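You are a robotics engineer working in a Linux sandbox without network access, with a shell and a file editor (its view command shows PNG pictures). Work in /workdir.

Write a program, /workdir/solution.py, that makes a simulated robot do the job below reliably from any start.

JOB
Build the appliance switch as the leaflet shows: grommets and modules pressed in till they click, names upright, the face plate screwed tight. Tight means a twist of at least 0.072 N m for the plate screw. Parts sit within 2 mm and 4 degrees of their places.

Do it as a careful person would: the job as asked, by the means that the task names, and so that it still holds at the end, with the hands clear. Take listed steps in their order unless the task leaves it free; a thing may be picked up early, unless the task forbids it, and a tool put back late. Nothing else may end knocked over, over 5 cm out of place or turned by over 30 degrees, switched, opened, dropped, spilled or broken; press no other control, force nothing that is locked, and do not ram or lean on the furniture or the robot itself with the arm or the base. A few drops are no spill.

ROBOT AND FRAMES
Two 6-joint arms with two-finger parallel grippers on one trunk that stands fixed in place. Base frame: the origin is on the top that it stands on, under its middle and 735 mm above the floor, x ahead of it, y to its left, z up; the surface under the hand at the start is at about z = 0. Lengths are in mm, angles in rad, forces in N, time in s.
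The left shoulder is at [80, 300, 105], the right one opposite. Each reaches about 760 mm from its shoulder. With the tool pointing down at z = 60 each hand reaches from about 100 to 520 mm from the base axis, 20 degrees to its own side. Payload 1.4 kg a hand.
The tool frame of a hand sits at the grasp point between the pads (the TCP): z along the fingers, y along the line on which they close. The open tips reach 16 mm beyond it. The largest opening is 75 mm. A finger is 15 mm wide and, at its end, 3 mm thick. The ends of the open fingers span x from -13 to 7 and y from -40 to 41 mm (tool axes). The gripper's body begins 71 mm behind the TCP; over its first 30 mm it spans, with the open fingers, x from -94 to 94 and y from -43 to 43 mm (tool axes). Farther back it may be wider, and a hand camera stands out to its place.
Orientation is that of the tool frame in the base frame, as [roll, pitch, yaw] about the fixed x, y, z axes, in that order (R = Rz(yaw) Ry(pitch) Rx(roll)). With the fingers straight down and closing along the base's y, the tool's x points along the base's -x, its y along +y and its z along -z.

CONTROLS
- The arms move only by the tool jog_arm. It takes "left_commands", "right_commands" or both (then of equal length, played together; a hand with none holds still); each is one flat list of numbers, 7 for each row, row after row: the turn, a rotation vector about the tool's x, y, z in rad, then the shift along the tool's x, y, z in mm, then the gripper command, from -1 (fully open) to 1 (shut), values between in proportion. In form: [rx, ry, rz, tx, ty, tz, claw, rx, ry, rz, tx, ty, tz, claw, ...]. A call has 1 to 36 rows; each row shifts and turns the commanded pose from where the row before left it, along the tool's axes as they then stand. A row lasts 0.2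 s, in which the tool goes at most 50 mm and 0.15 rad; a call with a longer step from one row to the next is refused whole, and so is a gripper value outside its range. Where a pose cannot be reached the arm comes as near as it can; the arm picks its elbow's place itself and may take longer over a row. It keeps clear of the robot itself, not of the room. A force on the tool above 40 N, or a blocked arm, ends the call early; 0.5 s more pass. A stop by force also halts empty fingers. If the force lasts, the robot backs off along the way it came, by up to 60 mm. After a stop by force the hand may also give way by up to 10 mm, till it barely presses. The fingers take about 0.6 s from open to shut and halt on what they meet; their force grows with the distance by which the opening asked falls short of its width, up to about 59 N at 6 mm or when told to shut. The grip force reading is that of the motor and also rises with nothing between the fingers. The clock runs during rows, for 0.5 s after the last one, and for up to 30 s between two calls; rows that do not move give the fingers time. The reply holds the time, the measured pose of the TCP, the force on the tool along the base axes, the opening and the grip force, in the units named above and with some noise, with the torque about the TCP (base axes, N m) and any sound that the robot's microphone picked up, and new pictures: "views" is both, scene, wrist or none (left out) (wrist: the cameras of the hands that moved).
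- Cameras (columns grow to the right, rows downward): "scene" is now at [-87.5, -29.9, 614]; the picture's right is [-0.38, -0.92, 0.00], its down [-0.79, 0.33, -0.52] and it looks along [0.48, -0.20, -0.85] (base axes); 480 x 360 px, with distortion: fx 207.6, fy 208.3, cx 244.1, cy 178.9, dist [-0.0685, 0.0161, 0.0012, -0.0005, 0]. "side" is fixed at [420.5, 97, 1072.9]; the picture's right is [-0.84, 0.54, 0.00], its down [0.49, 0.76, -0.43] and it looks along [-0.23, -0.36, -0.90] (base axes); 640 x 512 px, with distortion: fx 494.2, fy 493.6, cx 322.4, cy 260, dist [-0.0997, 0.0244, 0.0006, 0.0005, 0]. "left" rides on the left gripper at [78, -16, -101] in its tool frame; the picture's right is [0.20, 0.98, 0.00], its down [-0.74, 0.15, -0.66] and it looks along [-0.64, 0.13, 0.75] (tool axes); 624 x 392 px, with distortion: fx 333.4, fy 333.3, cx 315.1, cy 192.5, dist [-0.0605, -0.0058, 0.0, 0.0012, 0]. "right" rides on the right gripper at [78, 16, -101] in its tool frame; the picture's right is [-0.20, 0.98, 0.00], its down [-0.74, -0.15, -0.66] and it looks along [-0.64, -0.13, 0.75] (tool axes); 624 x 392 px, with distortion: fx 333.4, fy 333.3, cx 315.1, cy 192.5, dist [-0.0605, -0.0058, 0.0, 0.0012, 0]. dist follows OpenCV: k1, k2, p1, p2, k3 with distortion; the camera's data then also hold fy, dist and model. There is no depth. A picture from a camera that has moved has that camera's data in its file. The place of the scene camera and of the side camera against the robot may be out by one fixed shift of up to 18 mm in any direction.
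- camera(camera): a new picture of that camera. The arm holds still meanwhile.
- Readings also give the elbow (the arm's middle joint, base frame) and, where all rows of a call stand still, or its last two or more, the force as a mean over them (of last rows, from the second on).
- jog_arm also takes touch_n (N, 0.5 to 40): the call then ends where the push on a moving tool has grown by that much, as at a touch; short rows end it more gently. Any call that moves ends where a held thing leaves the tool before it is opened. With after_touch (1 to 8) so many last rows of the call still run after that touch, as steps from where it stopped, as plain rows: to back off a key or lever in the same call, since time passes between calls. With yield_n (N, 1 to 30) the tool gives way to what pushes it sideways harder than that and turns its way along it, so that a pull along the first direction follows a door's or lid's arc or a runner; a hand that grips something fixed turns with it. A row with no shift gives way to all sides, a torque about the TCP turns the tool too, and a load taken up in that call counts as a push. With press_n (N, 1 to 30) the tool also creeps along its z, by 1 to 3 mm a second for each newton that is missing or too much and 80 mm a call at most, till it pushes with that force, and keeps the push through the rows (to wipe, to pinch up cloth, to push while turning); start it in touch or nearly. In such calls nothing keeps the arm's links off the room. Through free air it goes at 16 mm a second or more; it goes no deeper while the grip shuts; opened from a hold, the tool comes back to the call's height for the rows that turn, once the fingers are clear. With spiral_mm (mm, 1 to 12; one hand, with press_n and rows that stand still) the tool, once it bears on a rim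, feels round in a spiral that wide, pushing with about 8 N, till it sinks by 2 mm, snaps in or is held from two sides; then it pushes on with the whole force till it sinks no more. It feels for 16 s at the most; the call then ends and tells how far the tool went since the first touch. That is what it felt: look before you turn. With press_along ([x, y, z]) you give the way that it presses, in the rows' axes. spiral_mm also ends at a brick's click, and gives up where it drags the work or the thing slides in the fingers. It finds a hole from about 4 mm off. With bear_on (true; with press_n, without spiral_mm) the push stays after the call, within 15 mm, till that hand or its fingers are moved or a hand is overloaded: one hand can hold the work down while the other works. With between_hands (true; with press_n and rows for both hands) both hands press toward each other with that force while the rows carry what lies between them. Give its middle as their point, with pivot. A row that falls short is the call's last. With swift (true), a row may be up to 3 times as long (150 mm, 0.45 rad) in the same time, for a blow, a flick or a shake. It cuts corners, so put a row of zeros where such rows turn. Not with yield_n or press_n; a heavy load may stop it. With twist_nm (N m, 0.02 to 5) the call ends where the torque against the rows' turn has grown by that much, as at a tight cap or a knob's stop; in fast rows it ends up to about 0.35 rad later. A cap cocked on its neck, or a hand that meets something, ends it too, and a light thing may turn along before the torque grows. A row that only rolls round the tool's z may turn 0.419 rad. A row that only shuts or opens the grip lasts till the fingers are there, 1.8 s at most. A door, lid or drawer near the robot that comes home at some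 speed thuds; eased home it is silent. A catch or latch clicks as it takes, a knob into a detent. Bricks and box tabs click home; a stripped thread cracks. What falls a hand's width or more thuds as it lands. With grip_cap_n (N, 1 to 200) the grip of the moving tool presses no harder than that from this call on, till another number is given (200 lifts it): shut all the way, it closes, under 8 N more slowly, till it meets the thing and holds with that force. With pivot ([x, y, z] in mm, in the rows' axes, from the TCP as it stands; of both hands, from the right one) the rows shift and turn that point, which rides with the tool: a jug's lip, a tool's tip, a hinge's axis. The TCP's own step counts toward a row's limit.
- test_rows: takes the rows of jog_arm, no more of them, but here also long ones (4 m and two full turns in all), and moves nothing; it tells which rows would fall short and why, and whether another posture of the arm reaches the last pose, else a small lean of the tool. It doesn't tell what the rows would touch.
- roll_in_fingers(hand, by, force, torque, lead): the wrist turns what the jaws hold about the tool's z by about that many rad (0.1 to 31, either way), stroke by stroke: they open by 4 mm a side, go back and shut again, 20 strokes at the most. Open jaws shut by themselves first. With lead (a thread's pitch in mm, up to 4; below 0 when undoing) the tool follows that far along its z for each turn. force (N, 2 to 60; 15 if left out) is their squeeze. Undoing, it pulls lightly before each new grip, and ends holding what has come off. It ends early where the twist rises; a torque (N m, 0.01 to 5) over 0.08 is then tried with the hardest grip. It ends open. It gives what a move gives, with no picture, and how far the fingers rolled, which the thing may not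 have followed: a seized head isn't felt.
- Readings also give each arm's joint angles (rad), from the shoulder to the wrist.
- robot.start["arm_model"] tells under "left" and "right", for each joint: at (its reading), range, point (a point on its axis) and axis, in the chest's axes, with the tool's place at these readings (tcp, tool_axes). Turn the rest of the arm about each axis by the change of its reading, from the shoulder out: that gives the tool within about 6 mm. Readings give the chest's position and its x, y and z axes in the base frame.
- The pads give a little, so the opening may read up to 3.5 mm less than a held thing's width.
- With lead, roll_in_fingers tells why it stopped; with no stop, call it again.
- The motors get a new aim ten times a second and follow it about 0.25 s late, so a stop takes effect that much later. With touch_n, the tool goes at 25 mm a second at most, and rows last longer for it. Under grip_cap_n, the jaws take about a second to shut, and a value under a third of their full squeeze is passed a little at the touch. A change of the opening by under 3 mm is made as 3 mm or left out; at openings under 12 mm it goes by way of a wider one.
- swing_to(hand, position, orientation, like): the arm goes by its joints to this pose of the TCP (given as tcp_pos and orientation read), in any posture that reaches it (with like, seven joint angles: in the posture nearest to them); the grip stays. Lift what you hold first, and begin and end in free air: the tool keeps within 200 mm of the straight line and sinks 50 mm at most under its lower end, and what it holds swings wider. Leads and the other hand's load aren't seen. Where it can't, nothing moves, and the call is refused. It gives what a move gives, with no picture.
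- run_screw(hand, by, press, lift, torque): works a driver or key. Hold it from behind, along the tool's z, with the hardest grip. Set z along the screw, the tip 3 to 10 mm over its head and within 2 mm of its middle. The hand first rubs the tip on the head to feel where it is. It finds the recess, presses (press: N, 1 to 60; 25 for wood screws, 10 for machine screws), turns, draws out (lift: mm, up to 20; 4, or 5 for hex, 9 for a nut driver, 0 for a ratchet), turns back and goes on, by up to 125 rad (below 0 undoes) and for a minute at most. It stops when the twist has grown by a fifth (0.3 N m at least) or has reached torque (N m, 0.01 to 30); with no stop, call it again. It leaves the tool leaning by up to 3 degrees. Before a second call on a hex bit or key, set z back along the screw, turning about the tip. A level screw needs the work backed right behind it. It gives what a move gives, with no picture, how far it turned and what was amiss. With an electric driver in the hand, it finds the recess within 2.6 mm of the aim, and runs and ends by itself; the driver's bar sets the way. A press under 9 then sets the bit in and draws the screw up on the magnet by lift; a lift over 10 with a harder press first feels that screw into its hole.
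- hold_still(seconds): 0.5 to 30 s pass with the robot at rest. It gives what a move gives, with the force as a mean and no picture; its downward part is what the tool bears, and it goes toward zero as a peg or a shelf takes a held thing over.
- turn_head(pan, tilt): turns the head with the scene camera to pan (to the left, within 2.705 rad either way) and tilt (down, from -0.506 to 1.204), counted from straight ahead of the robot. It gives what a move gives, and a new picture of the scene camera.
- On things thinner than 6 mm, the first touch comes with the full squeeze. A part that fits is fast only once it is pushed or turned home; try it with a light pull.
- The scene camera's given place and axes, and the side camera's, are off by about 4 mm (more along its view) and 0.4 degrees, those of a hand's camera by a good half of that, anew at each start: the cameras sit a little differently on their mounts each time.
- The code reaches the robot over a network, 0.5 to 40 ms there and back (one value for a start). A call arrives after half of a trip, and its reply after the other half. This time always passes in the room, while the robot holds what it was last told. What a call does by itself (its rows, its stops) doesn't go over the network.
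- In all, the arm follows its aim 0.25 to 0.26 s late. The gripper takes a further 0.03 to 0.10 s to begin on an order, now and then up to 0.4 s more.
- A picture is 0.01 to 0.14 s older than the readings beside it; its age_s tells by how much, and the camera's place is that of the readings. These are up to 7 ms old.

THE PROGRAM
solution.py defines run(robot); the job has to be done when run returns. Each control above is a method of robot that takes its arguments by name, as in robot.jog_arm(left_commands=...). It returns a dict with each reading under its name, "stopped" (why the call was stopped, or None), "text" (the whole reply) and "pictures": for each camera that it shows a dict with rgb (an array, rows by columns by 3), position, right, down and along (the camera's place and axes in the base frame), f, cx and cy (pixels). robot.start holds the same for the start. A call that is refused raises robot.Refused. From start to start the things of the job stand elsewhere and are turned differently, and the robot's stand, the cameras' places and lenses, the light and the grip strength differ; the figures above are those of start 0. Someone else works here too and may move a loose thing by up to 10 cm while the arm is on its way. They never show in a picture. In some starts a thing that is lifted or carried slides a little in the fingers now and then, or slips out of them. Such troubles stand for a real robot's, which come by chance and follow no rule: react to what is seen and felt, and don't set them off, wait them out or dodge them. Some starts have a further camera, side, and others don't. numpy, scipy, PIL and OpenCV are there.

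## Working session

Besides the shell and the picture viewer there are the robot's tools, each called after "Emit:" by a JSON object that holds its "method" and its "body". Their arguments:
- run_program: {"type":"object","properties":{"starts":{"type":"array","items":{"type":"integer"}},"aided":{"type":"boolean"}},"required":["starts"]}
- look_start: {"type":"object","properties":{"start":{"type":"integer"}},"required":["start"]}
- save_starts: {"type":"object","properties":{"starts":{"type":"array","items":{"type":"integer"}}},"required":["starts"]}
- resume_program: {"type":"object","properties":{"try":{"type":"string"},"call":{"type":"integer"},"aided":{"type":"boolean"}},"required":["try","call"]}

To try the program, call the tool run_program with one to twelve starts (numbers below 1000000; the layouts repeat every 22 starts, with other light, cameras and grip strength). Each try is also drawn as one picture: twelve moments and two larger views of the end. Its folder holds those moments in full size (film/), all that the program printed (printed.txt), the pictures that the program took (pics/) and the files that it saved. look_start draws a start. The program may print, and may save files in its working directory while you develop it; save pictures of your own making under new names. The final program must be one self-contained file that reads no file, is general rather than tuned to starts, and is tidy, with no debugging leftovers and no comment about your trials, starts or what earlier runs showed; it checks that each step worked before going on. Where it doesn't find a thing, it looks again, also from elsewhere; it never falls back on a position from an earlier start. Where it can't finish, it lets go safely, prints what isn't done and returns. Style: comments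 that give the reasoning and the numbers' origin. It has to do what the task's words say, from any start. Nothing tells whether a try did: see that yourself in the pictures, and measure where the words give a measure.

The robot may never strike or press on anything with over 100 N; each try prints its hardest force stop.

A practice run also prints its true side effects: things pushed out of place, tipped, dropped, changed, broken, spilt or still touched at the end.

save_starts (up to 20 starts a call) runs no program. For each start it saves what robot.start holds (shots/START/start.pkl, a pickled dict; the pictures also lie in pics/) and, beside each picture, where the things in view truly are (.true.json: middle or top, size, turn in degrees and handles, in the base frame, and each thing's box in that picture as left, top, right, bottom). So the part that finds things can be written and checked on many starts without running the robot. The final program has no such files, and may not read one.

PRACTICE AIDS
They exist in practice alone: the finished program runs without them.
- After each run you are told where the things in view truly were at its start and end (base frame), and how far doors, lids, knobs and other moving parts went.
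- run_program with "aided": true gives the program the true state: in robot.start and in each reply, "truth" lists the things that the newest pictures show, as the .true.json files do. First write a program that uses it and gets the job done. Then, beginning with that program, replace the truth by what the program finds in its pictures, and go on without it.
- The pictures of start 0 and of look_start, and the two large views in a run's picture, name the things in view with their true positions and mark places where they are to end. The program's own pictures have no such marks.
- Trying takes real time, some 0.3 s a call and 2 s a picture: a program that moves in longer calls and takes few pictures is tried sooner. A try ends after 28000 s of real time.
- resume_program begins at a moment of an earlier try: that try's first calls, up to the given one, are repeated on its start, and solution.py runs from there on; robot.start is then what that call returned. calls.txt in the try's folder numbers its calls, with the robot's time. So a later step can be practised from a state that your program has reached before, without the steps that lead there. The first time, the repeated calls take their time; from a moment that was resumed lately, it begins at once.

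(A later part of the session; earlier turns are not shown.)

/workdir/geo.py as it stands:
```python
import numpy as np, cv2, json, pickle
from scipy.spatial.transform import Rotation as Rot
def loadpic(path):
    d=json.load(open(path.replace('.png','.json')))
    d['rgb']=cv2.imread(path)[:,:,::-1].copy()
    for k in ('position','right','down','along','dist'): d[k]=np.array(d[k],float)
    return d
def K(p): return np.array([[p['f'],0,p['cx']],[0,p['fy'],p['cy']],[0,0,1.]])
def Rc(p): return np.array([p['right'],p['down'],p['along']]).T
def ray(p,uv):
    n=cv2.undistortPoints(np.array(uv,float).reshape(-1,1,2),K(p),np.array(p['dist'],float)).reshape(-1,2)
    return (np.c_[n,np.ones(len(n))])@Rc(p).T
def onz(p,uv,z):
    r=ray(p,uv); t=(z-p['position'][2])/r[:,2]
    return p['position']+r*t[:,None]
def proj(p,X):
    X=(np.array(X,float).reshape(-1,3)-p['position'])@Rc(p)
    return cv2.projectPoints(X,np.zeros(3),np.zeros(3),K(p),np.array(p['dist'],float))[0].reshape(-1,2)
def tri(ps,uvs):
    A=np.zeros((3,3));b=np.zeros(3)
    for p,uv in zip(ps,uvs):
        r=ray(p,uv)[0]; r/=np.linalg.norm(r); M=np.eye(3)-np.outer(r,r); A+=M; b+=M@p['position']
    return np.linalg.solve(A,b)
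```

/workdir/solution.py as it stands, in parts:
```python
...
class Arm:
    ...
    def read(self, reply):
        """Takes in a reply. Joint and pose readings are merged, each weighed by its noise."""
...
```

```bash
cd /workdir && cat t125.py; echo ------; cat t128.py; echo -----; cat dev10.py; echo ----; cat dev.py dev2.py
```

```text
from lib import *
from t13 import truth_at
from multiprocessing import Pool
class A: 
    axis=np.array([80,-300.]); reach=Arm.reach
def job(a):
    d,ns=a; r=Run(d); out=[]
    class E: arm=A(); box=r.views[ns[0]]['box']
    for n in ns:
        t=Table(E); t.layout=E.box; v=r.view(n); t0=time.time(); t.scan(v,(MODULES,*TIPPED)); sh=v.box@inverse(flat(355,-295))
        tt=[(apply(sh,x['centre']),x) for x in truth_at(r,n) if 'module' in x['name']]; res=[]
        for th in t.things:
            c=apply(th.pose@getattr(th.kind,'module',np.eye(4)),(0,0,16)); dd,x=min(((np.linalg.norm((c-p)[:2]),x) for p,x in tt),key=lambda a:a[0],default=(999,dict(tilt=-1)))
            if th.kind in TIPPED or dd>10 or x['tilt']>10: res.append(((MODULES,*TIPPED).index(th.kind),round(float(th.match),2),round(dd),x['tilt']))
        vis=[x['centre'] for p,x in tt if x['tilt']>30 and v.is_free(v.project(p)[None],20)[0]]
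        if vis or res: out.append(f'{d} {n} {vis} {res} {time.time()-t0:.1f}s')
    return out
if __name__=='__main__':
    J=[('062_start140',[29,30,31,32,45,46,47,49]),('062_start141',range(21,27)),('062_start143',range(29,43)),('062_start144',[20,21]),('062_start145',range(20,26))]
    with Pool(2) as p:
        for o in p.map(job,J): print('\n'.join(o))
------
from lib import *
from t13 import truth_at
from multiprocessing import Pool
class A: 
    axis=np.array([80,-300.]); reach=Arm.reach
def job(a):
    d,ns=a; r=Run(d); out=[]
    class E: arm=A(); box=r.views[ns[0]]['box']
    for n in ns:
        t=Table(E); t.layout=E.box; v=r.view(n); t0=time.time(); t.scan(v,(MODULES,*TIPPED)); sh=v.box@inverse(flat(355,-295))
        tt=[(apply(sh,x['centre']),x) for x in truth_at(r,n) if 'module' in x['name']]; res=[]
        for th in t.things:
            c=apply(th.pose@getattr(th.kind,'module',np.eye(4)),(0,0,16)); dd,x=min(((np.linalg.norm((c-p)[:2]),x) for p,x in tt),key=lambda a:a[0],default=(999,dict(tilt=-1)))
            if th.kind in TIPPED or dd>10 or x['tilt']>10: res.append(((MODULES,*TIPPED).index(th.kind),round(float(th.match),2),round(dd),x['tilt']))
        vis=[x['centre'] for p,x in tt if x['tilt']>30 and v.is_free(v.project(p)[None],20)[0]]
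        if vis or res: out.append(f'{d} {n} {vis} {res} {time.time()-t0:.1f}s')
    return out
if __name__=='__main__':
    J=[]
    for d in sorted(glob.glob('runs/063_start*')):
        ns=sorted({int(l.split()[1][1:]) for l in open(d+'/notes.txt') if '   scan ' in l}); ns=ns[::3]
        if ns: J+=[(d,ns[:len(ns)//2+1]),(d,ns[len(ns)//2:])]
    with Pool(2) as p: L=sum(p.map(job,J,1),[])
    open('o1.txt','w').write('\n'.join(L))
-----

# ---- test drops of modules, in motion and leaning
def mods(): return [(x['name'].split()[0],x['centre'],x['yaw'],x['tilt']) for x in TRUE.values() if x['tilt']>10 or x['centre'][2]>22]
CUR=[None]; TRUE={}
_sf=Table.scan_from
def scan_from(s,place,kinds):
    _sf(s,place,kinds); TRUE.update({x['name']:x for x in things('module')})
    if TIPPED[0] in kinds: note('   scan',len(s.all(MODULES)),[(TIPPED.index(t.kind),t.pose[:3,3].round(),round(float(t.match),2)) for t in s.all(*TIPPED)],'of',len(s.names))
Table.scan_from=scan_from
trace(Builder,'seek',lambda s,r:((MODULES,*TIPPED).index(r.kind),r.pose[:3,3].round(1),round(np.degrees(yaw_of(r.pose))),mods()) if s.step.name else None)
_pb=Builder.put_back
def put_back(s):
    T=s.step.home@inverse(s.held); note('  down at',s.step.home[:3,3].round(),'tilt %.2f'%tilt_of(s.step.home),'tool z',T[:3,2],'room %.1f'%clearance(s.arm.outline(T,48),s.table.obstacles())); _pb(s)
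Builder.put_back=put_back
RNG=[]
class Next(Exception): pass
_co=Builder.carry_over
def carry_over(s,T):
    if not RNG: RNG.append(np.random.default_rng(int(abs(s.arm.offsets[1])*1e6)))
    st,arm=s.step,s.arm; st.drops=getattr(st,'drops',0)
    if REAL[0] or not st.name: return _co(s,T)
    if st.drops<1:
        st.drops+=1
        over = at_height(s.eye.box @ T, st.entry + 14) @ inverse(s.held)
        path=arm.route(over, 85 + max(st.kind.tips, 8) + TIPS)
        P=np.array([arm.chain.forward(q)[0][:2,3] for q in path]); d=np.r_[0,np.cumsum(np.linalg.norm(np.diff(P,axis=0),axis=1))]
        f=RNG[0].uniform(*SHARE); k=int(np.searchsorted(d,f*d[-1]))
        here=arm.chain.forward(path[k]+arm.offsets)[0]; lean=RNG[0].choice([-1,1])*RNG[0].uniform(.35,.75); cant=RNG[0].choice([0,0,.6,-.6])
        z=120 if apart(here,s.eye.box)<230 else RNG[0].uniform(85,120)
        arm.travel(at_height(arm.drawn_in(here,270),z)@pose(rotation=turn([cant,lean*(1-abs(cant)),0])),120)
        arm.grip(60); arm.opening=0
        note('  DROP',round(f,2),s.part()[:3,3].round(),lean,cant)
        st.last,s.held=s.part(),None
        arm.move(arm.leaned(at_height(arm.drawn_in(here,270),125)))
        raise Failed('test drop')
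    note('RECOVERED')
    if not QUICK: return _co(s,T)
    s.put_back(); s.table.things.append(Thing(MODULES,st.home,True)); s.table.things[-1].colours=[np.array(COLOURS[st.name])]; s.table.things[-1].match=.9; raise Next
Builder.carry_over=carry_over
QUICK=1; SHARE=(0.0,0.55); REAL=[0]
_ls=leaflet_steps
def leaflet_steps(): return _ls()[:5] if REAL[0] else [s for s in _ls() if s.name in('tap','hob','freezer','wine') or (not QUICK and s.kind is YOKES)]
def persist2(s,step,adv,*a):
    CUR[0]=step.name
    try: persist(s,step,adv,4)
    except Next: s.table.names.append(step.name); step.seat=moved(step.seat,z=-5000)
    except Failed as e: note('GIVEN UP',str(e)); print('given up',step.title,mods()); s.get_clear(); raise KeyboardInterrupt
Builder.persist=persist2
Builder.screw_tight=lambda s:None
_fp=Builder.fit_part
def fit_part(s,step):
    b=s.table.built; _fp(s,step)
    if step.seat[2,3]<-100: s.table.built=b
Builder.fit_part=fit_part
_run2=run
def run(robot):
    global LEFT_VIEWS
    t=robot.start['truth']; t=t['things'] if isinstance(t,dict) else t
    REAL[0]=any('tap' in x['name'] and x['centre'][:2]==[233,-470] for x in t)
    if QUICK and not REAL[0]: LEFT_VIEWS=()
    try: _run2(robot)
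    except KeyboardInterrupt: print('quick end')
----


# ---- development wrapper
import pickle,time,traceback,builtins,sys,os
np.set_printoptions(suppress=True,precision=2,linewidth=200)
LOG=[];VIEWS=[];MOVES=[]
class Rec:
    def __init__(s,r): s._r=r; s.start=r.start; s.Refused=r.Refused; s.n=0; s.npic={}
    def __getattr__(s,name):
        f=getattr(s._r,name)
        def call(**kw):
            s.n+=1; rep=f(**kw)
            for k in rep.get('pictures',{}): s.npic[k]=s.npic.get(k,0)+1
            LOG.append((name,{k:v for k,v in kw.items() if 'commands' not in k},{k:v for k,v in rep.items() if k not in('pictures','text')})); return rep
        return call
_look=Eye.look
def look(s,*a,**k):
    v=_look(s,*a,**k); v.n=len(VIEWS)
    VIEWS.append(dict(side=s.arm.side,call=s.arm.robot.n,k=s.arm.robot.npic[s.arm.side],camera=v.camera,tool=s.arm.tool,q=s.arm.q,opening=s.arm.opening,box=s.box)); return v
Eye.look=look
_send=Arm.send
def send(s,aims,**k):
    q0=s.q; a0=s.aim
    try: _send(s,aims,**k)
    finally: MOVES.append((s.robot.n,q0,a0,s.aim,s.q,s.sag.copy(),len(aims)))
Arm.send=send
def s6(d): return (np.asarray(d)*[1,1,1,1e3,1e3,1e3]).round(1)
T0=time.time()
def note(*a):
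    t=next((r['time'] for n,k,r in LOG[::-1] if 'time' in r),0)
    NOTES.write(f'[{len(LOG)} v{len(VIEWS)-1} {t:.0f}s] '+' '.join(f'{x:.2f}' if isinstance(x,float) else str(x) for x in a)+'\n'); NOTES.flush()
_run=run
def run(robot):
    global NOTES
    NOTES=open('notes.txt','w')
    try: _run(Rec(robot))
    except Exception: print(traceback.format_exc()[-1500:]); note(traceback.format_exc())
    finally: pickle.dump(dict(log=LOG,views=VIEWS,moves=MOVES,real=(T0,time.time()),start={k:v for k,v in robot.start.items() if k!='pictures'}),open('log.pkl','wb'))

# ---- tracing
def things(name=''):
    t=next((r['truth'] for n,k,r in LOG[::-1] if r.get('truth')),[]); t=t['things'] if isinstance(t,dict) else t
    return [x for x in t if name in x['name']]
def trace(cls,name,fmt=None):
    f=getattr(cls,name)
    def g(s,*a,**k):
        try: r=f(s,*a,**k)
        except Failed as e:
            if not getattr(e,'told',0): note('  !!',name,str(e)[:150]); e.told=1
            raise
        if fmt:
            m=fmt(s,r,*a,**k)
            if m is not None: note(' ',name,*m)
        return r
    setattr(cls,name,g)
FITS=[]
_fi=Fit.__init__
def fi(s,view,shape,guess,*a,**k): _fi(s,view,shape,guess,*a,**k); s.guess=guess; FITS.append(s); del FITS[:-8]
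Fit.__init__=fi
def fs(f): return (f'{f.match:.2f}/{f.shown:.1f}',s6(gap(f.pose,f.guess)))
def bestfit(n): return fs(max(FITS[-n:],key=lambda f:f.match))
trace(Table,'confirm',lambda s,r,t,v,rad:(t.kind.name,*bestfit(2),t.colours[-1] if t.colours else ''))
trace(Table,'survey',lambda s,r:[f'\n      {t.kind.name} {t.pose[:3,3].round()} {np.degrees(yaw_of(t.pose)):.0f} m{t.match:.2f} '+(f'{min(COLOURS,key=t.unlike)} {min(map(t.unlike,COLOURS)):.2f} n{len(t.colours)}' if t.colours else '') for t in s.things])
trace(Eye,'calibrate',lambda s,r:('off',s.arm.offsets*1e3,'box',s6(to_step(s.box)),'mount',s6(to_step(inverse(MOUNT)@s.mount)),len(s.sightings)))
trace(Eye,'find_box_again',lambda s,r,*a:(s6(to_step(s.box)),))
trace(Builder,'plan_grasp',lambda s,r,t:(t.pose[:3,3].round(),'yaw %.0f'%np.degrees(wrap(yaw_of(t.pose@r)+np.pi)),'z',(r[:3,2]).round(2),'aside %.0f'%apply(r,(0,0,TIPS))[0],'open %.0f'%(37.5*(1-s.arm.claw)),'room %.1f'%clearance(s.arm.outline(t.pose@r,37.5*(1-s.arm.claw)),s.table.obstacles(t))))
trace(Builder,'shut_on',lambda s,r,t:(s.arm.opening,s.arm.reply['right_grip_force'],'held',s.held[:3,3].round(1),'off',(inverse(s.arm.tool)@t)[1,3]))
_fh=Builder.fit_held; HM=[]
def fit_held(s,view,slide,spread):
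    r=_fh(s,view,slide,spread); HM.append(r[0])
    if spread[0]<.2: note('  held',f'{r[0]:.2f}',s6(to_step(inverse(s.held)@r[1])),s.arm.opening)
    return r
Builder.fit_held=fit_held
_sh=Builder.find_held
def find_held(s,view):
    h=s.held; HM.clear()
    try: _sh(s,view)
    except Failed as e: note('  !! find_held',str(e),np.round(sorted(HM)[-3:],2)); e.told=1; raise
    note('  find_held',f'{max(HM):.2f} n{len(HM)}',s6(to_step(inverse(h)@s.held)),s.arm.opening)
Builder.find_held=find_held
_sb=Builder.see_box
def see_box(s,view,part):
    FITS.clear(); VIEWS[-1].update(part=part,step=s.step.title); b=s.eye.box
    try: r=_sb(s,view,part)
    except Failed as e: note('  !! see_box',str(e),[round(float(f.match),2) for f in FITS]); e.told=1; raise
    note('  see_box',[round(float(f.match),2) for f in FITS],s6(gap(r,b))); return r
Builder.see_box=see_box
trace(Builder,'feel_plate',lambda s,r:(s.step.error,))
trace(Builder,'line_up',lambda s,r,*a:(s6(gap(s.part(),r)),'shift',s.step.shift))
trace(Builder,'see_entry',lambda s,r,**k:(s6(gap(s.part(),r)),) if (s.part()-r)[2,3]<3 else None)
trace(Builder,'enter',lambda s,r,e,d:('on the rim',d) if r is None else None)
trace(Builder,'press',lambda s,r,S,f:(s6(gap(s.arm.tool,S)),s.arm.heard,'F',max(x[2]['right_ft_force'][2] for x in LOG[-4:] if 'right_ft_force' in x[2])))
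trace(Builder,'sits',lambda s,r:(r,*(bestfit(5) if FITS and (s.step.kind in FLAT or not r) else ())))
trace(Arm,'send',lambda s,r,*a,**k:('heard',s.reply['heard']) if s.reply.get('heard','snap')!='snap' else ('stroke',s.opening,s.reply['right_grip_force'],'lag %.0f'%((s.aim-s.q-s.sag)[5]*1e3),s.tool[:3,3].round(1)) if 'twist_nm' in k else None)
for n in('pick','insert','pick_screw','turn_in','put_back'): trace(Builder,n,lambda s,r,*a:('done',))
_persist=Builder.persist
STATES={}
def persist(s,step,adv,*a,**k):
    title=(('start ' if adv.args[0]<9 else 'tighten ') if isinstance(adv,partial) else '')+step.title
    if RESUME:
        if title==_title: GO[0]=1
        if GO[0]!=1: return
    def strip(t): return (t.kind.name,{k:v for k,v in t.__dict__.items() if k!='kind'})
    STATES[title]=pickle.dumps(dict(call=s.arm.robot.n+RESUME.get('call',0),arm={k:v for k,v in s.arm.__dict__.items() if k in('offsets','sag','claw','aim','ring')},eye={k:v for k,v in s.eye.__dict__.items() if k!='arm'},things=[strip(t) for t in s.table.things],turned=[x.turned for x in s.steps],slots=s.slots,layout=s.table.layout))
    pickle.dump(STATES,open('states.pkl','wb')); note('==',title,'call',s.arm.robot.n+RESUME.get('call',0)); tries_cap=(3,) if RESUME else a; _persist(s,step,adv,*tries_cap,**k)
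    if RESUME and title==_last: GO[0]=2
Builder.persist=persist
RESUME={}; GO=[0]
if os.path.exists('/workdir/resume.txt'):
    _d,_title,_last=(open('/workdir/resume.txt').read().strip().split('|')+[''])[:3]
    _S=pickle.load(open(f'/workdir/runs/{_d}/states.pkl','rb'))
    RESUME=pickle.loads(_S[_title] if _title in _S else _S['setting the '+_title])
    def prepare(s):
        s.arm.__dict__.update(RESUME['arm']); s.eye.__dict__.update(RESUME['eye']); s.slots=RESUME.get('slots',s.slots); s.table.layout=RESUME.get('layout',s.eye.box)
        for x,t in zip(s.steps,RESUME.get('turned',())): x.turned=t
        K={k.name:k for k in globals().values() if isinstance(k,Kind)}
        for k,d in RESUME['things']: t=Thing(K[k],np.eye(4)); t.__dict__.update(d); s.table.things.append(t)
    Builder.prepare=prepare
trace(Table,'find_fallen',lambda s,r,k,l,h:('last',l[:3,3].round(),'->',None if r is None else (r.pose[:3,3].round(),round(np.degrees(yaw_of(r.pose))),round(np.degrees(tilt_of(r.pose)))),[(x['centre'],x['yaw'],x['tilt']) for x in things(k.name)]))
trace(Builder,'rub',lambda s,r,e:(s6(gap(s.part(),e)),))
```

```bash
cd /workdir && cat lib.py | head -30; time timeout 500 python t125.py 2>&1 | tail -50
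```

```text
import glob as _g
for _f in sorted(_g.glob('/workdir/src/[a-z]_*.py')): exec(compile(open(_f).read(),_f,'exec'))
import pickle,time,json
np.set_printoptions(suppress=True,precision=2,linewidth=200)
def draw(view,shape,T,sc=2,im=None,col=(0,255,0),front=None):
    if im is None:
        im=(view.image[:,:,::-1]*255).astype(np.uint8).copy(); im[view.free==0]=im[view.free==0]//2+np.array([60,0,0],np.uint8)
        im=cv2.resize(im,None,fx=sc,fy=sc,interpolation=cv2.INTER_CUBIC)
    if shape is None: return im
    i=view.visible(shape,T,front)
    a=view.project(apply(T,shape.points[i]+shape.along[i]*.3));b=view.project(apply(T,shape.points[i]-shape.along[i]*.3))
    for p,q in zip(a,b): cv2.line(im,tuple((((p+.5)*sc-.5)*16).astype(int)),tuple((((q+.5)*sc-.5)*16).astype(int)),col,1,cv2.LINE_AA,4)
    return im
def tile(ims,cols,fn):
    ims=list(ims)
    h=max(i.shape[0] for i in ims); w=max(i.shape[1] for i in ims)
    ims=[cv2.copyMakeBorder(i,0,h-i.shape[0],0,w-i.shape[1],0) for i in ims]
    while len(ims)%cols: ims.append(ims[0]*0)
    cv2.imwrite(fn,np.vstack([np.hstack(ims[r:r+cols]) for r in range(0,len(ims),cols)]))
class Fake:
    def __init__(s,start): s.start=start; s.pic=start['pictures']['right']
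    def camera(s,camera): return {'pictures':{'right':s.pic}}
import glob,os
from geo import loadpic
class Run:
    def __init__(s,d):
        s.d=d if '/' in d else sorted(glob.glob(f'/workdir/runs/{d}*'))[-1]; s.__dict__.update(pickle.load(open(s.d+'/log.pkl','rb')))
    def file(s,n):
        v=s.views[n]; fs=[f for f in sorted(glob.glob(f"{s.d}/pics/*_{v['side']}.png"),key=lambda f:int(os.path.basename(f).split('_')[0])) ]
        return fs[v['k']-1+len(fs)-max(w['k'] for w in s.views if w['side']==v['side'])]
062_start140 29 [[326.0, -550.0, 12.0]] [(1, 0.98, 3, 86)] 1.6s
062_start140 30 [[326.0, -550.0, 12.0]] [] 1.7s
062_start140 31 [[326.0, -550.0, 12.0]] [(1, 0.98, 2, 86)] 1.7s
062_start140 32 [[326.0, -550.0, 12.0]] [(1, 0.97, 1, 86)] 1.7s
062_start140 46 [[148.0, -418.0, 19.0]] [(2, 0.95, 2, 83)] 1.7s
062_start140 49 [[148.0, -418.0, 19.0]] [(2, 0.95, 2, 83)] 1.8s
062_start141 21 [[223.0, -391.0, 12.0]] [(1, 0.93, 2, 86)] 1.7s
062_start141 22 [[223.0, -391.0, 12.0]] [(1, 0.92, 2, 86)] 1.8s
062_start141 23 [[223.0, -391.0, 12.0]] [(1, 0.89, 2, 86)] 1.9s
062_start141 24 [[223.0, -391.0, 12.0]] [(1, 0.91, 1, 86)] 1.8s
062_start141 25 [[223.0, -391.0, 12.0]] [(1, 0.94, 3, 86)] 1.7s
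062_start141 26 [[223.0, -391.0, 12.0]] [(1, 0.88, 3, 86)] 1.7s
062_start143 29 [[277.0, -490.0, 12.0]] [(1, 0.89, 1, 86)] 1.8s
062_start143 30 [[277.0, -490.0, 12.0]] [(1, 0.92, 3, 86)] 1.7s
062_start143 31 [[277.0, -490.0, 12.0]] [(1, 0.89, 1, 86)] 1.7s
062_start143 32 [[277.0, -490.0, 12.0]] [(1, 1.0, 2, 86)] 1.7s
062_start143 33 [[277.0, -490.0, 12.0]] [(1, 0.98, 3, 86)] 1.7s
062_start143 34 [] [(1, 0.88, 3, 86)] 1.7s
062_start143 38 [[277.0, -490.0, 12.0]] [(1, 0.91, 3, 86)] 1.7s
062_start143 39 [[277.0, -490.0, 12.0]] [(1, 0.88, 1, 86)] 1.6s
062_start143 40 [[277.0, -490.0, 12.0]] [] 1.5s
062_start143 42 [[277.0, -490.0, 12.0]] [] 1.7s
062_start144 20 [[262.0, -429.0, 12.0]] [(1, 0.9, 2, 86)] 1.7s
062_start144 21 [[262.0, -429.0, 12.0]] [(1, 0.95, 3, 86)] 1.6s
062_start145 21 [[125.0, -426.0, 12.0]] [(1, 0.86, 3, 86)] 1.8s
062_start145 23 [] [(1, 0.98, 2, 86)] 1.6s
062_start145 24 [[125.0, -426.0, 12.0]] [(1, 0.93, 3, 86)] 1.6s
real	0m34.585s
user	1m0.961s
sys	0m0.571s
```

```bash
cd /workdir && cat src/c_vision.py src/d_shapes.py
```

```text
# ---------------------------------------------------------------------------------------------
# Seeing: shapes are lists of edge points, laid over a picture and fitted to its edges
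# ---------------------------------------------------------------------------------------------

class Shape:
    """Points on a thing's edges with the edges' directions, and the blocks that may hide them."""

    def __init__(self, *parts):
        self.points, self.along, self.facing = (np.zeros((0, 3)) for _ in range(3))
        self.blocks = []                            # (pose, half size)
        for shape, T in parts:
            self.add(apply(T, shape.points), shape.along @ T[:3, :3].T, shape.facing @ T[:3, :3].T)
            self.blocks += [(T @ B, half) for B, half in shape.blocks]

    def add(self, points, along, facing=(0, 0, 0)):
        self.points = np.vstack([self.points, points])
        self.along = np.vstack([self.along, np.broadcast_to(along, points.shape)])
        self.facing = np.vstack([self.facing, np.broadcast_to(facing, points.shape)])

    def line(self, a, b, count, trim=1.5, facing=(0, 0, 0)):
        """The ends are left out: corners are rounded and blurred."""
        a, b = np.array(a, float), np.array(b, float)
        length = np.linalg.norm(b - a)
        way, piece = (b - a) / length, (length - 2 * trim) / count
        self.add(a + np.outer(trim + (np.arange(count) + 0.5) * piece, way), way * piece, facing)

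    def rectangle(self, x, y, z, half_x, half_y, spacing):
        corners = [(x + a * half_x, y + b * half_y, z) for a, b in ((-1, -1), (1, -1), (1, 1), (-1, 1))]
        for a, b, half in zip(corners, corners[1:] + corners[:1], (half_x, half_y) * 2):
            self.line(a, b, max(2, round(2 * half / spacing)))

    def circle(self, x, y, z, radius, count, front_only=False):
        angle = np.arange(count) * 2 * np.pi / count
        out = np.c_[np.cos(angle), np.sin(angle), np.zeros(count)]
        self.add(np.array([x, y, z]) + radius * out, np.cross([0, 0, 0.3 * radius], out), out * front_only)

    def block(self, xs, ys, zs):
        spans = np.array([xs, ys, zs], float)
        self.blocks.append((pose(spans.mean(1)), abs(spans[:, 1] - spans[:, 0]) / 2))

    def hides(self, points, eye):
        """Which points lie behind a block. Blocks are taken 0.15 mm smaller to spare their edges."""
        hidden = np.zeros(len(points), bool)
        for B, half in self.blocks:
            back = inverse(B)
            start = apply(back, points)
            ray = apply(back, eye) - start + 1e-9
            a, b = (0.15 - half - start) / ray, (half - 0.15 - start) / ray
            hidden |= np.maximum(np.minimum(a, b).max(1), 0) < np.minimum(np.maximum(a, b).min(1), 1)
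        return hidden

    def seen_from(self, eye):
        return ~self.hides(self.points, eye) & (((eye - self.points) * self.facing).sum(1) >= 0)


class View:
    """A picture, the camera's pose, and what stands in front of the things."""

    def __init__(self, picture, camera):
        self.image = picture["rgb"].astype(np.float32) / 255
        self.focal = np.array([picture["f"], picture.get("fy", picture["f"])])
        self.centre = np.array([picture["cx"], picture["cy"]])
        self.lens = np.array(picture.get("dist", np.zeros(5)), float)
        self.camera = camera
        self.free = np.ones(self.image.shape[:2], np.uint8)

    def pixels(self, points):
        """Where points given in the camera's frame show (OpenCV's lens model)."""
        xy = points[..., :2] / np.maximum(points[..., 2:], 1.0)
        x, y = xy[..., :1], xy[..., 1:]
        r2 = np.minimum(x * x + y * y, 2.5)         # the model folds back far outside the picture
        k1, k2, p1, p2, k3 = self.lens
        skew = np.concatenate([2 * p1 * x * y + p2 * (r2 + 2 * x * x),
                               p1 * (r2 + 2 * y * y) + 2 * p2 * x * y], -1)
        return (xy * (1 + r2 * (k1 + r2 * (k2 + r2 * k3))) + skew) * self.focal + self.centre

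    def project(self, points):
        return self.pixels(apply(inverse(self.camera), points))

    def cover(self, points, margin=3):
        """Marks the outline of these points, grown by margin pixels, as not to be used."""
        hull = cv2.convexHull(np.clip(self.project(points), -3000, 3000).round().astype(np.int32))
        cv2.fillConvexPoly(self.free, hull, 0)
        cv2.polylines(self.free, [hull], True, 0, 2 * margin)

    def show_brass(self):
        """Redraws the picture with brass light and all that is grey dark, the fingers included.
        The ratio of yellow to blue is free of the shades and highlights that hide brass's outline."""
        logs = np.log(cv2.GaussianBlur(self.image, (0, 0), 0.6) + 0.02)
        yellow = cv2.morphologyEx(logs[..., :2].mean(2) - logs[..., 2], cv2.MORPH_CLOSE, np.ones((5, 5), np.uint8))
        self.image = np.dstack([np.clip(yellow - np.percentile(yellow, 25), 0, 0.4) + 0.3] * 3).astype(np.float32)
        self.free[:] = 1

    def is_free(self, pixels, border=3):
        u, v = np.moveaxis(np.clip(pixels, -1, 9999).round().astype(int), -1, 0)
        rows, columns = self.free.shape
        inside = (u >= border) & (u < columns - border) & (v >= border) & (v < rows - border)
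        return inside & (self.free[v * inside, u * inside] > 0)

    def sample(self, pixels):
        grid = pixels.reshape(len(pixels), -1, 2).astype(np.float32)
        values = cv2.remap(self.image, grid, None, cv2.INTER_CUBIC, borderMode=cv2.BORDER_REPLICATE)
        return values.reshape(*pixels.shape[:-1], 3)

    def colours(self, points):
        """The colours at those of the points that show."""
        pixels = self.project(points)
        return self.sample(pixels)[self.is_free(pixels)]

    def visible(self, shape, T, front=None):
        """The numbers of the shape's points that show, with the shape at T."""
        eye, points = self.camera[:3, 3], apply(T, shape.points)
        shown = self.is_free(self.project(points)) & shape.seen_from(apply(inverse(T), eye))
        if front is not None:
            shown &= ~front.hides(points, eye)
        return np.nonzero(shown)[0]

    def edges(self, points, along, reach):
        """For each edge point: the normal, the nearest clear edge within reach pixels along that
        normal, and that edge's contrast."""
        pixels = self.project(points)
        tangent = self.project(points + along / 2) - self.project(points - along / 2)
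        normal = tangent[:, ::-1] * [1, -1] / (np.linalg.norm(tangent, axis=1, keepdims=True) + 1e-9)
        steps = np.arange(-reach - 1.5, reach + 1.51, 0.5)
        profile = self.sample(pixels[:, None, None] + normal[:, None, None] * steps[:, None, None]
                              + tangent[:, None, None] * np.linspace(-0.4, 0.4, 5)[:, None]).mean(2)
        slope = np.linalg.norm(profile[:, 2:] - profile[:, :-2], axis=2)
        peak = (slope[:, 1:-1] > slope[:, :-2]) & (slope[:, 1:-1] >= slope[:, 2:])
        contrast = peak * slope[:, 1:-1] / (np.linalg.norm(profile[:, 2:-2], axis=2) + 0.1)
        steps = steps[2:-2]
        best = (np.minimum(contrast, 0.2) * np.exp(-0.5 * (steps / (0.6 * reach)) ** 2)).argmax(1)
        each = np.arange(len(points))
        a, b, c = (slope[each, best + k] for k in range(3))
        shift = steps[best] + 0.25 * (a - c) / np.minimum(a - 2 * b + c, -1e-6)   # parabola's top
        return normal, pixels + normal * np.clip(shift, -reach, reach)[:, None], contrast[each, best]


class Fit:
    """A shape fitted to a view's edges, starting from a guess.

    spread holds the guess's standard deviations (three shifts, three turns, the shape's axes).
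    The result: pose; known, the inverse covariance that the edges alone give; shown, the share of
    the shape's edge points that are in view; match, the share of those that lie on an edge.
    """

    def __init__(self, view, shape, guess, spread, reaches=(6, 4, 3, 2), front=None):
        self.pose, self.known, self.match = guess, np.zeros((6, 6)), 0.0
        prior = np.diag(1 / np.square(spread))
        nudges = np.array([0.01] * 3 + [1e-4] * 3)
        for reach in reaches:
            shown = view.visible(shape, self.pose, front)
            eye = apply(inverse(self.pose), view.camera[:3, 3])
            self.shown = len(shown) / max(1, shape.seen_from(eye).sum())
            if len(shown) < 6:
                self.match = 0.0
                return
            points = shape.points[shown]
            normal, found, contrast = view.edges(apply(self.pose, points),
                                                 shape.along[shown] @ self.pose[:3, :3].T, reach)

            def misses(T):
                return ((view.project(apply(T, points)) - found) * normal).sum(1)

            for _ in range(3):
                miss = misses(self.pose)
                J = np.transpose([misses(self.pose @ from_step(step)) - miss
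                                  for step in np.diag(nudges)]) / nudges
                # An edge is good to about 0.4 px; faint and far-off ones count for less.
                weight = np.clip((contrast - 0.015) / 0.08, 0, 1) / (1 + (miss / (0.2 * reach)) ** 2) / 0.4 ** 2
                self.known = J.T @ (J * weight[:, None])
                pull = J.T @ (weight * miss) + prior @ to_step(inverse(guess) @ self.pose)
                self.pose = self.pose @ from_step(-np.linalg.solve(self.known + prior, pull))
            self.match = np.mean((abs(misses(self.pose)) < 0.9) & (contrast > 0.025))


def search(view, shape, around, radius, yaws, cell=1.5, count=1, least=0.15):
    """Tries the shape at all places within radius of a pose, in that pose's plane, and turned by
    all yaws. Gives the best places' (score, pose), where 1 is an edge under every point.

    The picture is redrawn as seen from above for each height at which the shape has level edges.
    Edge directions are kept as complex numbers of twice their angle, so that dark-to-light and
    light-to-dark agree and crossing edges count against a place.
    """
    level = abs(shape.along[:, 2]) < 0.3 * np.linalg.norm(shape.along, axis=1)
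    points, along = shape.points[level], shape.along[level]
    heights = np.round(points[:, 2] / cell) * cell
    rim, half = int(np.linalg.norm(points[:, :2], axis=1).max() / cell) + 1, int(radius / cell)
    steps, size = np.arange(-half - rim, half + rim + 1) * cell, 2 * half + 1
    fields = {}
    for height in set(heights):
        pixels = view.project(apply(around, np.stack(np.broadcast_arrays(steps[:, None], steps, height), -1)))
        top = cv2.GaussianBlur(np.sqrt(np.maximum(view.sample(pixels), 0)), (0, 0), 0.7)
        slope = (cv2.Sobel(top, -1, 0, 1) + 1j * cv2.Sobel(top, -1, 1, 0)).astype(np.complex64)
        field = (slope ** 2).sum(2) / ((abs(slope) ** 2).sum(2) + 0.15 ** 2) * view.is_free(pixels)
        fields[height] = ndimage.gaussian_filter(field, 0.6)
    eye = apply(inverse(around), view.camera[:3, 3])
    scores = np.zeros((len(yaws), size, size), np.float32)
    for score, yaw in zip(scores, yaws):
        seen = shape.seen_from(apply(flat(yaw=-yaw), eye))[level]
        cells = np.round(apply(flat(yaw=yaw), points[seen])[:, :2] / cell).astype(int) + rim
        phases = -np.exp(-2j * (np.arctan2(along[seen, 1], along[seen, 0]) + yaw)) / seen.sum()
        for (i, j), height, phase in zip(cells, heights[seen], phases.astype(np.complex64)):
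            score += (fields[height][i:i + size, j:j + size] * phase).real
    best = scores.max(0)
    peaks = np.argwhere((best == ndimage.maximum_filter(best, int(16 / cell) | 1)) & (best > least))
    return [(best[i, j], around @ flat((i - half) * cell, (j - half) * cell, 0, yaws[scores[:, i, j].argmax()]))
            for i, j in sorted(peaks, key=lambda peak: -best[tuple(peak)])[:count]]


# ---------------------------------------------------------------------------------------------
# The things. Sizes are measured from close pictures. Each frame lies in the middle of the thing's
# underside, with x toward the leaflet's top; the box's lies on the table under it.
# ---------------------------------------------------------------------------------------------

FLOOR, LEDGE, RIM = 22.0, 48.0, 60.0        # heights in the box
THICK = 8.0                                 # of yokes and plate
RAILS = 18.0                                # the height at which they are laid out
ROWS = (32.0, -32.0)                        # x of the top and the bottom row
WINDOWS = (40.5, 13.5, -13.5, -40.5)        # y of a row's places, left to right
HOLES = ((12.0, 28.0), (12.0, -28.0))       # for the grommets
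POSTS = (60.3, -60.3)                       # y of the screws' posts and of the pins
BEZEL = (17.0, 28.6)                        # a module's white part, over its foot
FLANGE = (7.0, 16.0)                        # a grommet's wide part, over its foot
TIPS = 15.5                                 # the fingertips' reach beyond the TCP


def box_shape():
    box = Shape()
    box.rectangle(0, 0, 2, 114.9, 114.9, 10)                    # mat
    box.rectangle(0, 0, 20, 100, 100, 8)                        # board
    box.line((88, -100, 20), (88, 100, 20), 24)                 # red stripe
    for height, half in ((20, 69.65), (59.6, 69.65), (59.6, 67.3)):
        box.rectangle(0, 0, height, half, half, 8)              # walls
    box.block((-100, 100), (-100, 100), (2, 20))
    box.block((-67.3, 67.3), (-67.3, 67.3), (20, FLOOR))
    for side, (x, y), post in zip((1, -1), HOLES, POSTS):
        box.circle(x, y, FLOOR, 10, 20)
        box.circle(0, post, RIM, 5.1, 12)
        box.line((-67.3, 54.6 * side, 47.8), (67.3, 54.6 * side, 47.8), 18)
        wall = (67.3 * side, 69.65 * side)
        box.block((-69.65, 69.65), wall, (20, 59.6))
        box.block(wall, (-69.65, 69.65), (20, 59.6))
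        box.block((-67.3, 67.3), (54.6 * side, 67.3 * side), (45.8, 47.8))
    return box


def frame_shape(half_x, half_y, windows, window_half, hole):
    """A flat part with windows in a line and a hole at each end."""
    frame = Shape()
    for height in (0.3, THICK - 0.3):                           # the edges are slightly rounded
        frame.rectangle(0, 0, height, half_x, half_y, 8)
        for x, y in windows:
            frame.rectangle(x, y, height, *window_half, 7)
    for y in POSTS:
        frame.circle(0, y, THICK - 0.3, hole, 8)
    for axis, half in enumerate((half_x, half_y)):
        middles = sorted({window[axis] for window in windows})
        ends = [-half] + [m + s * window_half[axis] for m in middles for s in (-1, 1)] + [half]
        for bar in zip(ends[::2], ends[1::2]):
            spans = [(-half_x, half_x), (-half_y, half_y), (0.3, THICK - 0.3)]
            spans[axis] = bar
            frame.block(*spans)
    return frame


def module_shape():
    module, (low, high) = Shape(), BEZEL
    for height in BEZEL:
        module.rectangle(0, 0, height, 19.05, 12.3, 6)
    module.rectangle(0, 0, 0, 17.1, 10.85, 6)
    for a, b in itertools.product((-1, 1), repeat=2):
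        module.line((17.1 * a, 10.85 * b, 0), (17.1 * a, 10.85 * b, low), 3)
    # The rocker lies flat at first and then rises toward the name. On the side that faces the
    # camera its outline is where it meets the bezel, on the other side it is its upper edge.
    crest = [(-14, high + 1.5), (-3.5, high + 1.5), (6.2, high + 4.9)]
    for side in (-1, 1):
        module.line((-14, 9.1 * side, high), (6.2, 9.1 * side, high), 4, facing=(0, side, 0))
        for (x0, z0), (x1, z1) in zip(crest, crest[1:]):
            module.line((x0, 9.1 * side, z0), (x1, 9.1 * side, z1), 2, 1, facing=(0, -side, 0))
    for (x, z), side in ((crest[0], -1), (crest[2], 1)):
        module.line((x, -9.1, high), (x, 9.1, high), 3, facing=(side, 0, 0))
        module.line((x, -9.1, z), (x, 9.1, z), 3, facing=(-side, 0, 0))
    module.block((-19.05, 19.05), (-12.3, 12.3), BEZEL)
    module.block((-17.1, 17.1), (-10.85, 10.85), (0, low))
    module.block((0, 6.2), (-9.1, 9.1), (high, high + 3.5))
    return module


def grommet_shape():
    grommet, (low, high) = Shape(), FLANGE
    grommet.circle(0, 0, high, 6.8, 12)                         # bore
    grommet.circle(0, 0, high, 11.02, 24)                       # top, chamfered
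    grommet.circle(0, 0, 13.8, 12.91, 24)
    grommet.circle(0, 0, low, 12.91, 24, front_only=True)
    grommet.circle(0, 0, 0, 9.43, 16, front_only=True)          # stem
    for k, (radius, top) in itertools.product(range(4), ((11.6, high), (12.9, 13.8))):
        half = np.array([radius / np.sqrt(2)] * 2 + [(top - low) / 2])
        grommet.blocks.append((flat(0, 0, (top + low) / 2, k * np.pi / 8), half))
    return grommet


def screw_shape():
    """The outline between the fingers, for a camera on its y side: the sides of the shank, the near
    edge of the foot and the far edge of the head."""
    screw, angles = Shape(), np.linspace(-0.7, 0.7, 7)
    for side in (-1, 1):
        screw.line((2.4 * side, 0, 0), (2.4 * side, 0, 13), 6, 1)
    out = np.c_[np.sin(angles), np.cos(angles), np.zeros(7)]
    for radius, height in ((2.2, 0.6), (-2.9, 20)):
        screw.add(radius * out + [0, 0, height], np.cross([0, 0, 1], out))
    screw.block((-1.5, 1.5), (-1.5, 1.5), (0, 16))
    return screw


def cuboid_shape(half_x, half_y, height, spacing=10):
    cuboid = Shape()
    for z in (0.2, height - 0.2):
        cuboid.rectangle(0, 0, z, half_x, half_y, 6)
    for x, y in itertools.product((-half_x, half_x), (-half_y, half_y)):
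        cuboid.line((x, y, 0), (x, y, height), round(height / spacing))
    cuboid.block((-half_x, half_x), (-half_y, half_y), (0, height))
    return cuboid


def case_shape():
    """A module that has fallen over: it shows its bevelled foot, and little of its rocker."""
    case = Shape((cuboid_shape(19.05, 12, 12.8, 4), flat(z=16)))
    for half_x, half_y, edge, zs in ((16.9, 10.1, -1.6, (-1.6, 1.5)), (17.1, 11.1, 16, (1, 16))):
        case.rectangle(0, 0, edge, half_x, half_y, 6)
        case.block((-half_x, half_x), (-half_y, half_y), zs)
    for x, y in itertools.product((-17.1, 17.1), (-11.1, 11.1)):
        case.line((x, y, 0), (x, y, 16), 3)
    return case


def finger_edges(opening, eye):
    """The fingers' outlines in the tool's frame. The inner one shows only from beside it."""
    fingers = Shape()
    for side in (-1, 1):
        tip, nail, knee, root, far_tip, far_root = (np.array([
            (5.02, 0.05, 14.59), (5.9, 2.7, 14.68), (6.21, 7.55, -13.25), (6.38, 25.51, -56.35),
            (-7.86, -0.18, 11.97), (-49.33, 2.12, -36.19)]) + [0, opening / 2, 0]) * [1, side, 1]
        fingers.line(tip, nail, 1, 0.5)
        fingers.line(nail, knee, 6)
        fingers.line(knee, root, 8, 3)
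        if side * (tip[1] - eye[1]) > 8:
            fingers.line(tip, far_tip, 2)
            fingers.line(far_tip, far_root, 10, 3)
    return fingers


def hand_hulls(opening):
    """Convex pieces that enclose the fingers and their carriage, in the tool's frame."""
    hulls = [list(itertools.product((-90, -5), (-62, 62), (-75, -60)))]
    # Cuts through a finger: its far side (x), its thickness (y) and where the cut lies (z).
    cuts = ((-7, 2.9, TIPS), (-30, 7.6, -13.3), (-70, 25.5, -56.4), (-70, 25.5, -71))
    for side, pair in itertools.product((-1, 1), zip(cuts, cuts[1:])):
        hulls.append([(x, side * (opening / 2 + y), z) for far, thick, z in pair
                      for x in (6.3, far) for y in (0, thick)])
    return hulls


@lru_cache
def hand_points(opening):
    """Points on the fingers and on the gripper's body with its camera, in the tool's frame."""
    body = list(itertools.product((-94, 105), (-58, 58), (-140, -71)))
    return np.vstack([np.linspace(a, b, 10) for hull in hand_hulls(opening)[1:] + [body]
                      for a, b in itertools.combinations(hull, 2)])


BOX = box_shape()
YOKE = frame_shape(24, 65.5, [(0, y) for y in WINDOWS], (17.4, 11.4), 2.4)
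PLATE = frame_shape(73, 73, [(x, 0) for x in ROWS], (19.8, 53.5), 2.7)
MODULE = module_shape()
CASE = case_shape()
GROMMET = grommet_shape()
SCREW = screw_shape()
BLOCK = cuboid_shape(15, 35, 20)            # the screws stand in it
STAND = cuboid_shape(35, 52.5, 70)          # the driver stands in it
```

```bash
cd /workdir && cat src/e_eye.py
```

```text
# ---------------------------------------------------------------------------------------------
# The hand camera, and the calibration of camera and joints against the box
# ---------------------------------------------------------------------------------------------

# The camera's place on the tool, and its right, down and forward axes, from the robot's data.
MOUNT = pose((78, 16, -101), Rotation.from_matrix(np.transpose(
    [(-0.20, 0.98, 0.00), (-0.74, -0.15, -0.66), (-0.64, -0.13, 0.75)])).as_matrix())
CLEAR = 0.86        # the share of edge points that must fit to calibrate by; right fits have about 0.95


class Eye:
    """Takes pictures and knows where they truly were taken from.

    The hand's true pose differs from the reading mainly by a fixed offset in each joint. These
    offsets, the camera's seat and the box's place are solved together from pictures of the
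    fingers (which give the seat) and of the box (which stands level on the table).
    """

    def __init__(self, arm):
        self.arm, self.mount, self.box = arm, MOUNT, None
        self.sightings = []         # (joint readings or None, fitted pose in the camera, weights)

    def picture(self):
        reply = self.arm.robot.camera(camera=self.arm.side)
        self.arm.heard += str(reply.get("heard", ""))
        return reply["pictures"][self.arm.side]

    def look(self):
        view = View(self.picture(), self.arm.tool @ self.mount)
        view.q = self.arm.q
        for hull in hand_hulls(self.arm.opening):
            view.cover(apply(self.arm.tool, hull))
        return view

    def note(self, view, fit, q, floor):
        """Keeps a fit for the calibration; floor is what no fit can beat (play in the joints)."""
        covariance = np.linalg.inv(fit.known + 1e-6 * np.eye(6))
        seen = inverse(view.camera) @ fit.pose
        lever = np.array([to_step(inverse(seen) @ from_step(step) @ seen) for step in np.diag(floor)])
        weights = np.linalg.cholesky(np.linalg.inv(covariance + lever.T @ lever)).T
        self.sightings.append((q, seen, weights))

    def calibrate(self):
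        arm = self.arm
        self.note_fingers()
        arm.ask(0)                                  # shut fingers hide least
        self.seek_box()
        # From three sides and at several heights and leans, so that every joint takes new angles.
        # The places that show most of the box come first, while the least is known.
        for place in 2 * ((-100, -60, 200, 0.2, 0.2), (-140, 30, 145, -0.3), (-40, -40, 140, -1.5),
                          (40, 0, 125, -1.6), (0, 40, 140, 1.5), (-70, 60, 125, 1.2), (0, -20, 110, -1.57)):
            arm.travel(self.box @ hand_at(*place))
            self.sight_box(self.look())
            if sum(q is not None for q, _, _ in self.sightings) == 8:
                return
        raise Failed("the box does not show well enough to calibrate by")

    def sight_box(self, view):
        """Fits the box, whose many parallel edges are easily confused: it tries out how the hand
        may be turned against its reading until nearly every edge fits."""
        turns = itertools.product((0, -0.04, 0.04), (0, -0.04, 0.04), (0, -0.04, 0.04, -0.08, 0.08))
        wrist, fits = self.arm.tool @ pose((-44, 0, -168)), []
        for turned in sorted(turns, key=np.linalg.norm):
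            guess = wrist @ pose(rotation=turn(turned)) @ inverse(wrist) @ self.box
            fits.append(Fit(view, BOX, guess, [8] * 3 + [0.05] * 3, (12, 8, 6, 4, 3, 2)))
            if fits[-1].match > 0.95:
                break
        fit = max(fits, key=lambda fit: fit.match)
        if fit.match < CLEAR:
            fit = find_box(view, self.box)
        if fit:
            if apart(fit.pose, self.box) > 35:      # it has been moved: the earlier pictures are void
                self.box, self.sightings = None, [seen for seen in self.sightings if seen[0] is None]
            self.note_box(view, fit)

    def seek_box(self):
        """Looks for the box from one place after another, first straight ahead of the arm."""
        for bearing, reach in itertools.product((0, -0.4, 0.4, -0.8, 0.8), (270, 190)):
            self.arm.travel(hand_at(*(self.arm.axis + reach * heading(bearing)), 150, bearing), 130)
            view = self.look()
            fit = find_box(view, flat(*(self.arm.axis + (reach + 10) * heading(bearing))))
            if fit:
                return self.note_box(view, fit)
        raise Failed("the box is not to be found")

    def find_box_again(self, shape):
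        """For a box that has been moved, with all that is in it by now."""
        for place in ((-110, 0, 150, 0), (-40, -60, 150, -1.4), (-40, 60, 150, 1.4)):
            self.arm.travel(self.arm.drawn_in(self.box @ hand_at(*place), self.arm.ring), 130)
            view = self.look()
            fit = max((Fit(view, shape, T, [5] * 3 + [0.02] * 3, (10, 8, 6, 4, 3, 2)) for T in
                       [self.box] + box_places(view, shape, self.box)), key=lambda fit: fit.match)
            if fit.match > 0.68 and fit.shown > 0.3:
                self.box = flat(*fit.pose[:2, 3], 0, yaw_of(fit.pose))
                return
        raise Failed("the box is not to be found")

    def note_fingers(self):
        """Takes the camera's seat from the open fingers, before another background if need be."""
        arm = self.arm
        for bearing in (-0.9, -0.5, 0.3, None):
            view, edges = View(self.picture(), self.mount), finger_edges(arm.opening, self.mount[:3, 3])
            fit = max((Fit(view, edges, pose(shift), [3] * 3 + [0.005] * 3)
                       for shift in itertools.product((-4, 0, 4), repeat=3)), key=lambda fit: fit.match)
            if fit.match > CLEAR:
                self.note(view, Fit(view, edges, fit.pose, [3] * 3 + [0.005] * 3), None, [0.1] * 3 + [1e-3] * 3)
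                return self.solve()
            if bearing is not None:
                arm.travel(hand_at(*(arm.axis + 220 * heading(bearing)), 150, bearing), 130)
        raise Failed("the fingers do not show well enough to calibrate by")

    def note_box(self, view, fit):
        self.box = fit.pose if self.box is None else self.box
        self.note(view, fit, view.q, [0.4] * 3 + [2.5e-3] * 3)
        self.solve()

    def solve(self):
        box = np.eye(4) if self.box is None else self.box
        # Joints are out by up to some degrees, the wrist's most; the camera's seat by 3 mm and a
        # third of a degree. An offset of the first joint does no harm, as it turns all alike.
        spread = np.array([0.002, 0.02, 0.02, 0.04, 0.03, 0.05] + [3] * 3 + [0.006] * 3)

        def misses(x):
            mount, out = MOUNT @ from_step(x[6:12]), [x[:12] / spread]
            for q, seen, weights in self.sightings:
                thing = np.eye(4) if q is None else (
                    inverse(self.arm.chain.forward(q + x[:6])[0]) @ flat(x[12], x[13], 0, x[14]))
                out.append(weights @ to_step(inverse(seen) @ inverse(mount) @ thing))
            return np.concatenate(out)

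        x = np.r_[self.arm.offsets, to_step(inverse(MOUNT) @ self.mount), box[:2, 3], yaw_of(box)]
        x = optimize.least_squares(misses, x, x_scale=np.r_[spread, 5, 5, 0.02],
                                   loss="soft_l1", f_scale=2.0, max_nfev=15).x
        self.arm.offsets, self.mount = x[:6], MOUNT @ from_step(x[6:12])
        if self.box is not None:
            self.box = flat(x[12], x[13], 0, x[14])


def box_places(view, shape, box):
    """Where a box may be that has been pushed by up to 10 cm and turned a little."""
    return [T for _, T in search(view, shape, box, 110, np.arange(-0.6, 0.61, 0.04), 3, 3, 0)]


def find_box(view, around):
    """Finds the empty box with a camera that may still be tilted by some degrees from its reading."""
    camera, fits = view.camera, []
    for pitch, roll in itertools.product(np.radians([-4, 0, 4]), repeat=2):
        view.camera = pose(camera[:3, 3], turn([roll, pitch, 0]) @ camera[:3, :3])
        for _, T in search(view, BOX, around, 130, np.radians(np.arange(-45, 45, 3)), cell=4, least=0):
            # The box is nearly square; its top is the side with the red stripe.
            T = max((T @ flat(yaw=k * np.pi / 2) for k in range(4)), key=lambda T: redness(view, T))
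            fit = Fit(view, BOX, T, [20] * 3 + [0.1] * 3, (14, 10, 8, 6, 4, 3, 2))
            fit.pose = camera @ inverse(view.camera) @ fit.pose
            fits.append(fit)
    view.camera = camera
    fits = [fit for fit in fits if fit.match > CLEAR and fit.shown > 0.4 and redness(view, fit.pose) > 0.5]
    return max(fits, key=lambda fit: fit.match, default=None)


def redness(view, box):
    """The share of the stripe's places in view that are red."""
    points = np.array([(94, y, 20) for y in range(-96, 97, 4)], float)
    points = points[~BOX.hides(points, apply(inverse(box), view.camera[:3, 3]))]
    colours = view.colours(apply(box, points)) if len(points) else np.zeros((0, 3))
    red = colours[:, 0] - colours[:, 1] > 2 * abs(colours[:, 1] - colours[:, 2]) + 0.06
    return red.sum() / max(len(colours), 4)
```

```bash
cd /workdir && rm -f resume.txt && cat src/*.py dev.py dev2.py dev10.py > solution.py && python -c "import ast;ast.parse(open('solution.py').read())" && cp -r src src_064
```

```text
(no output)
```

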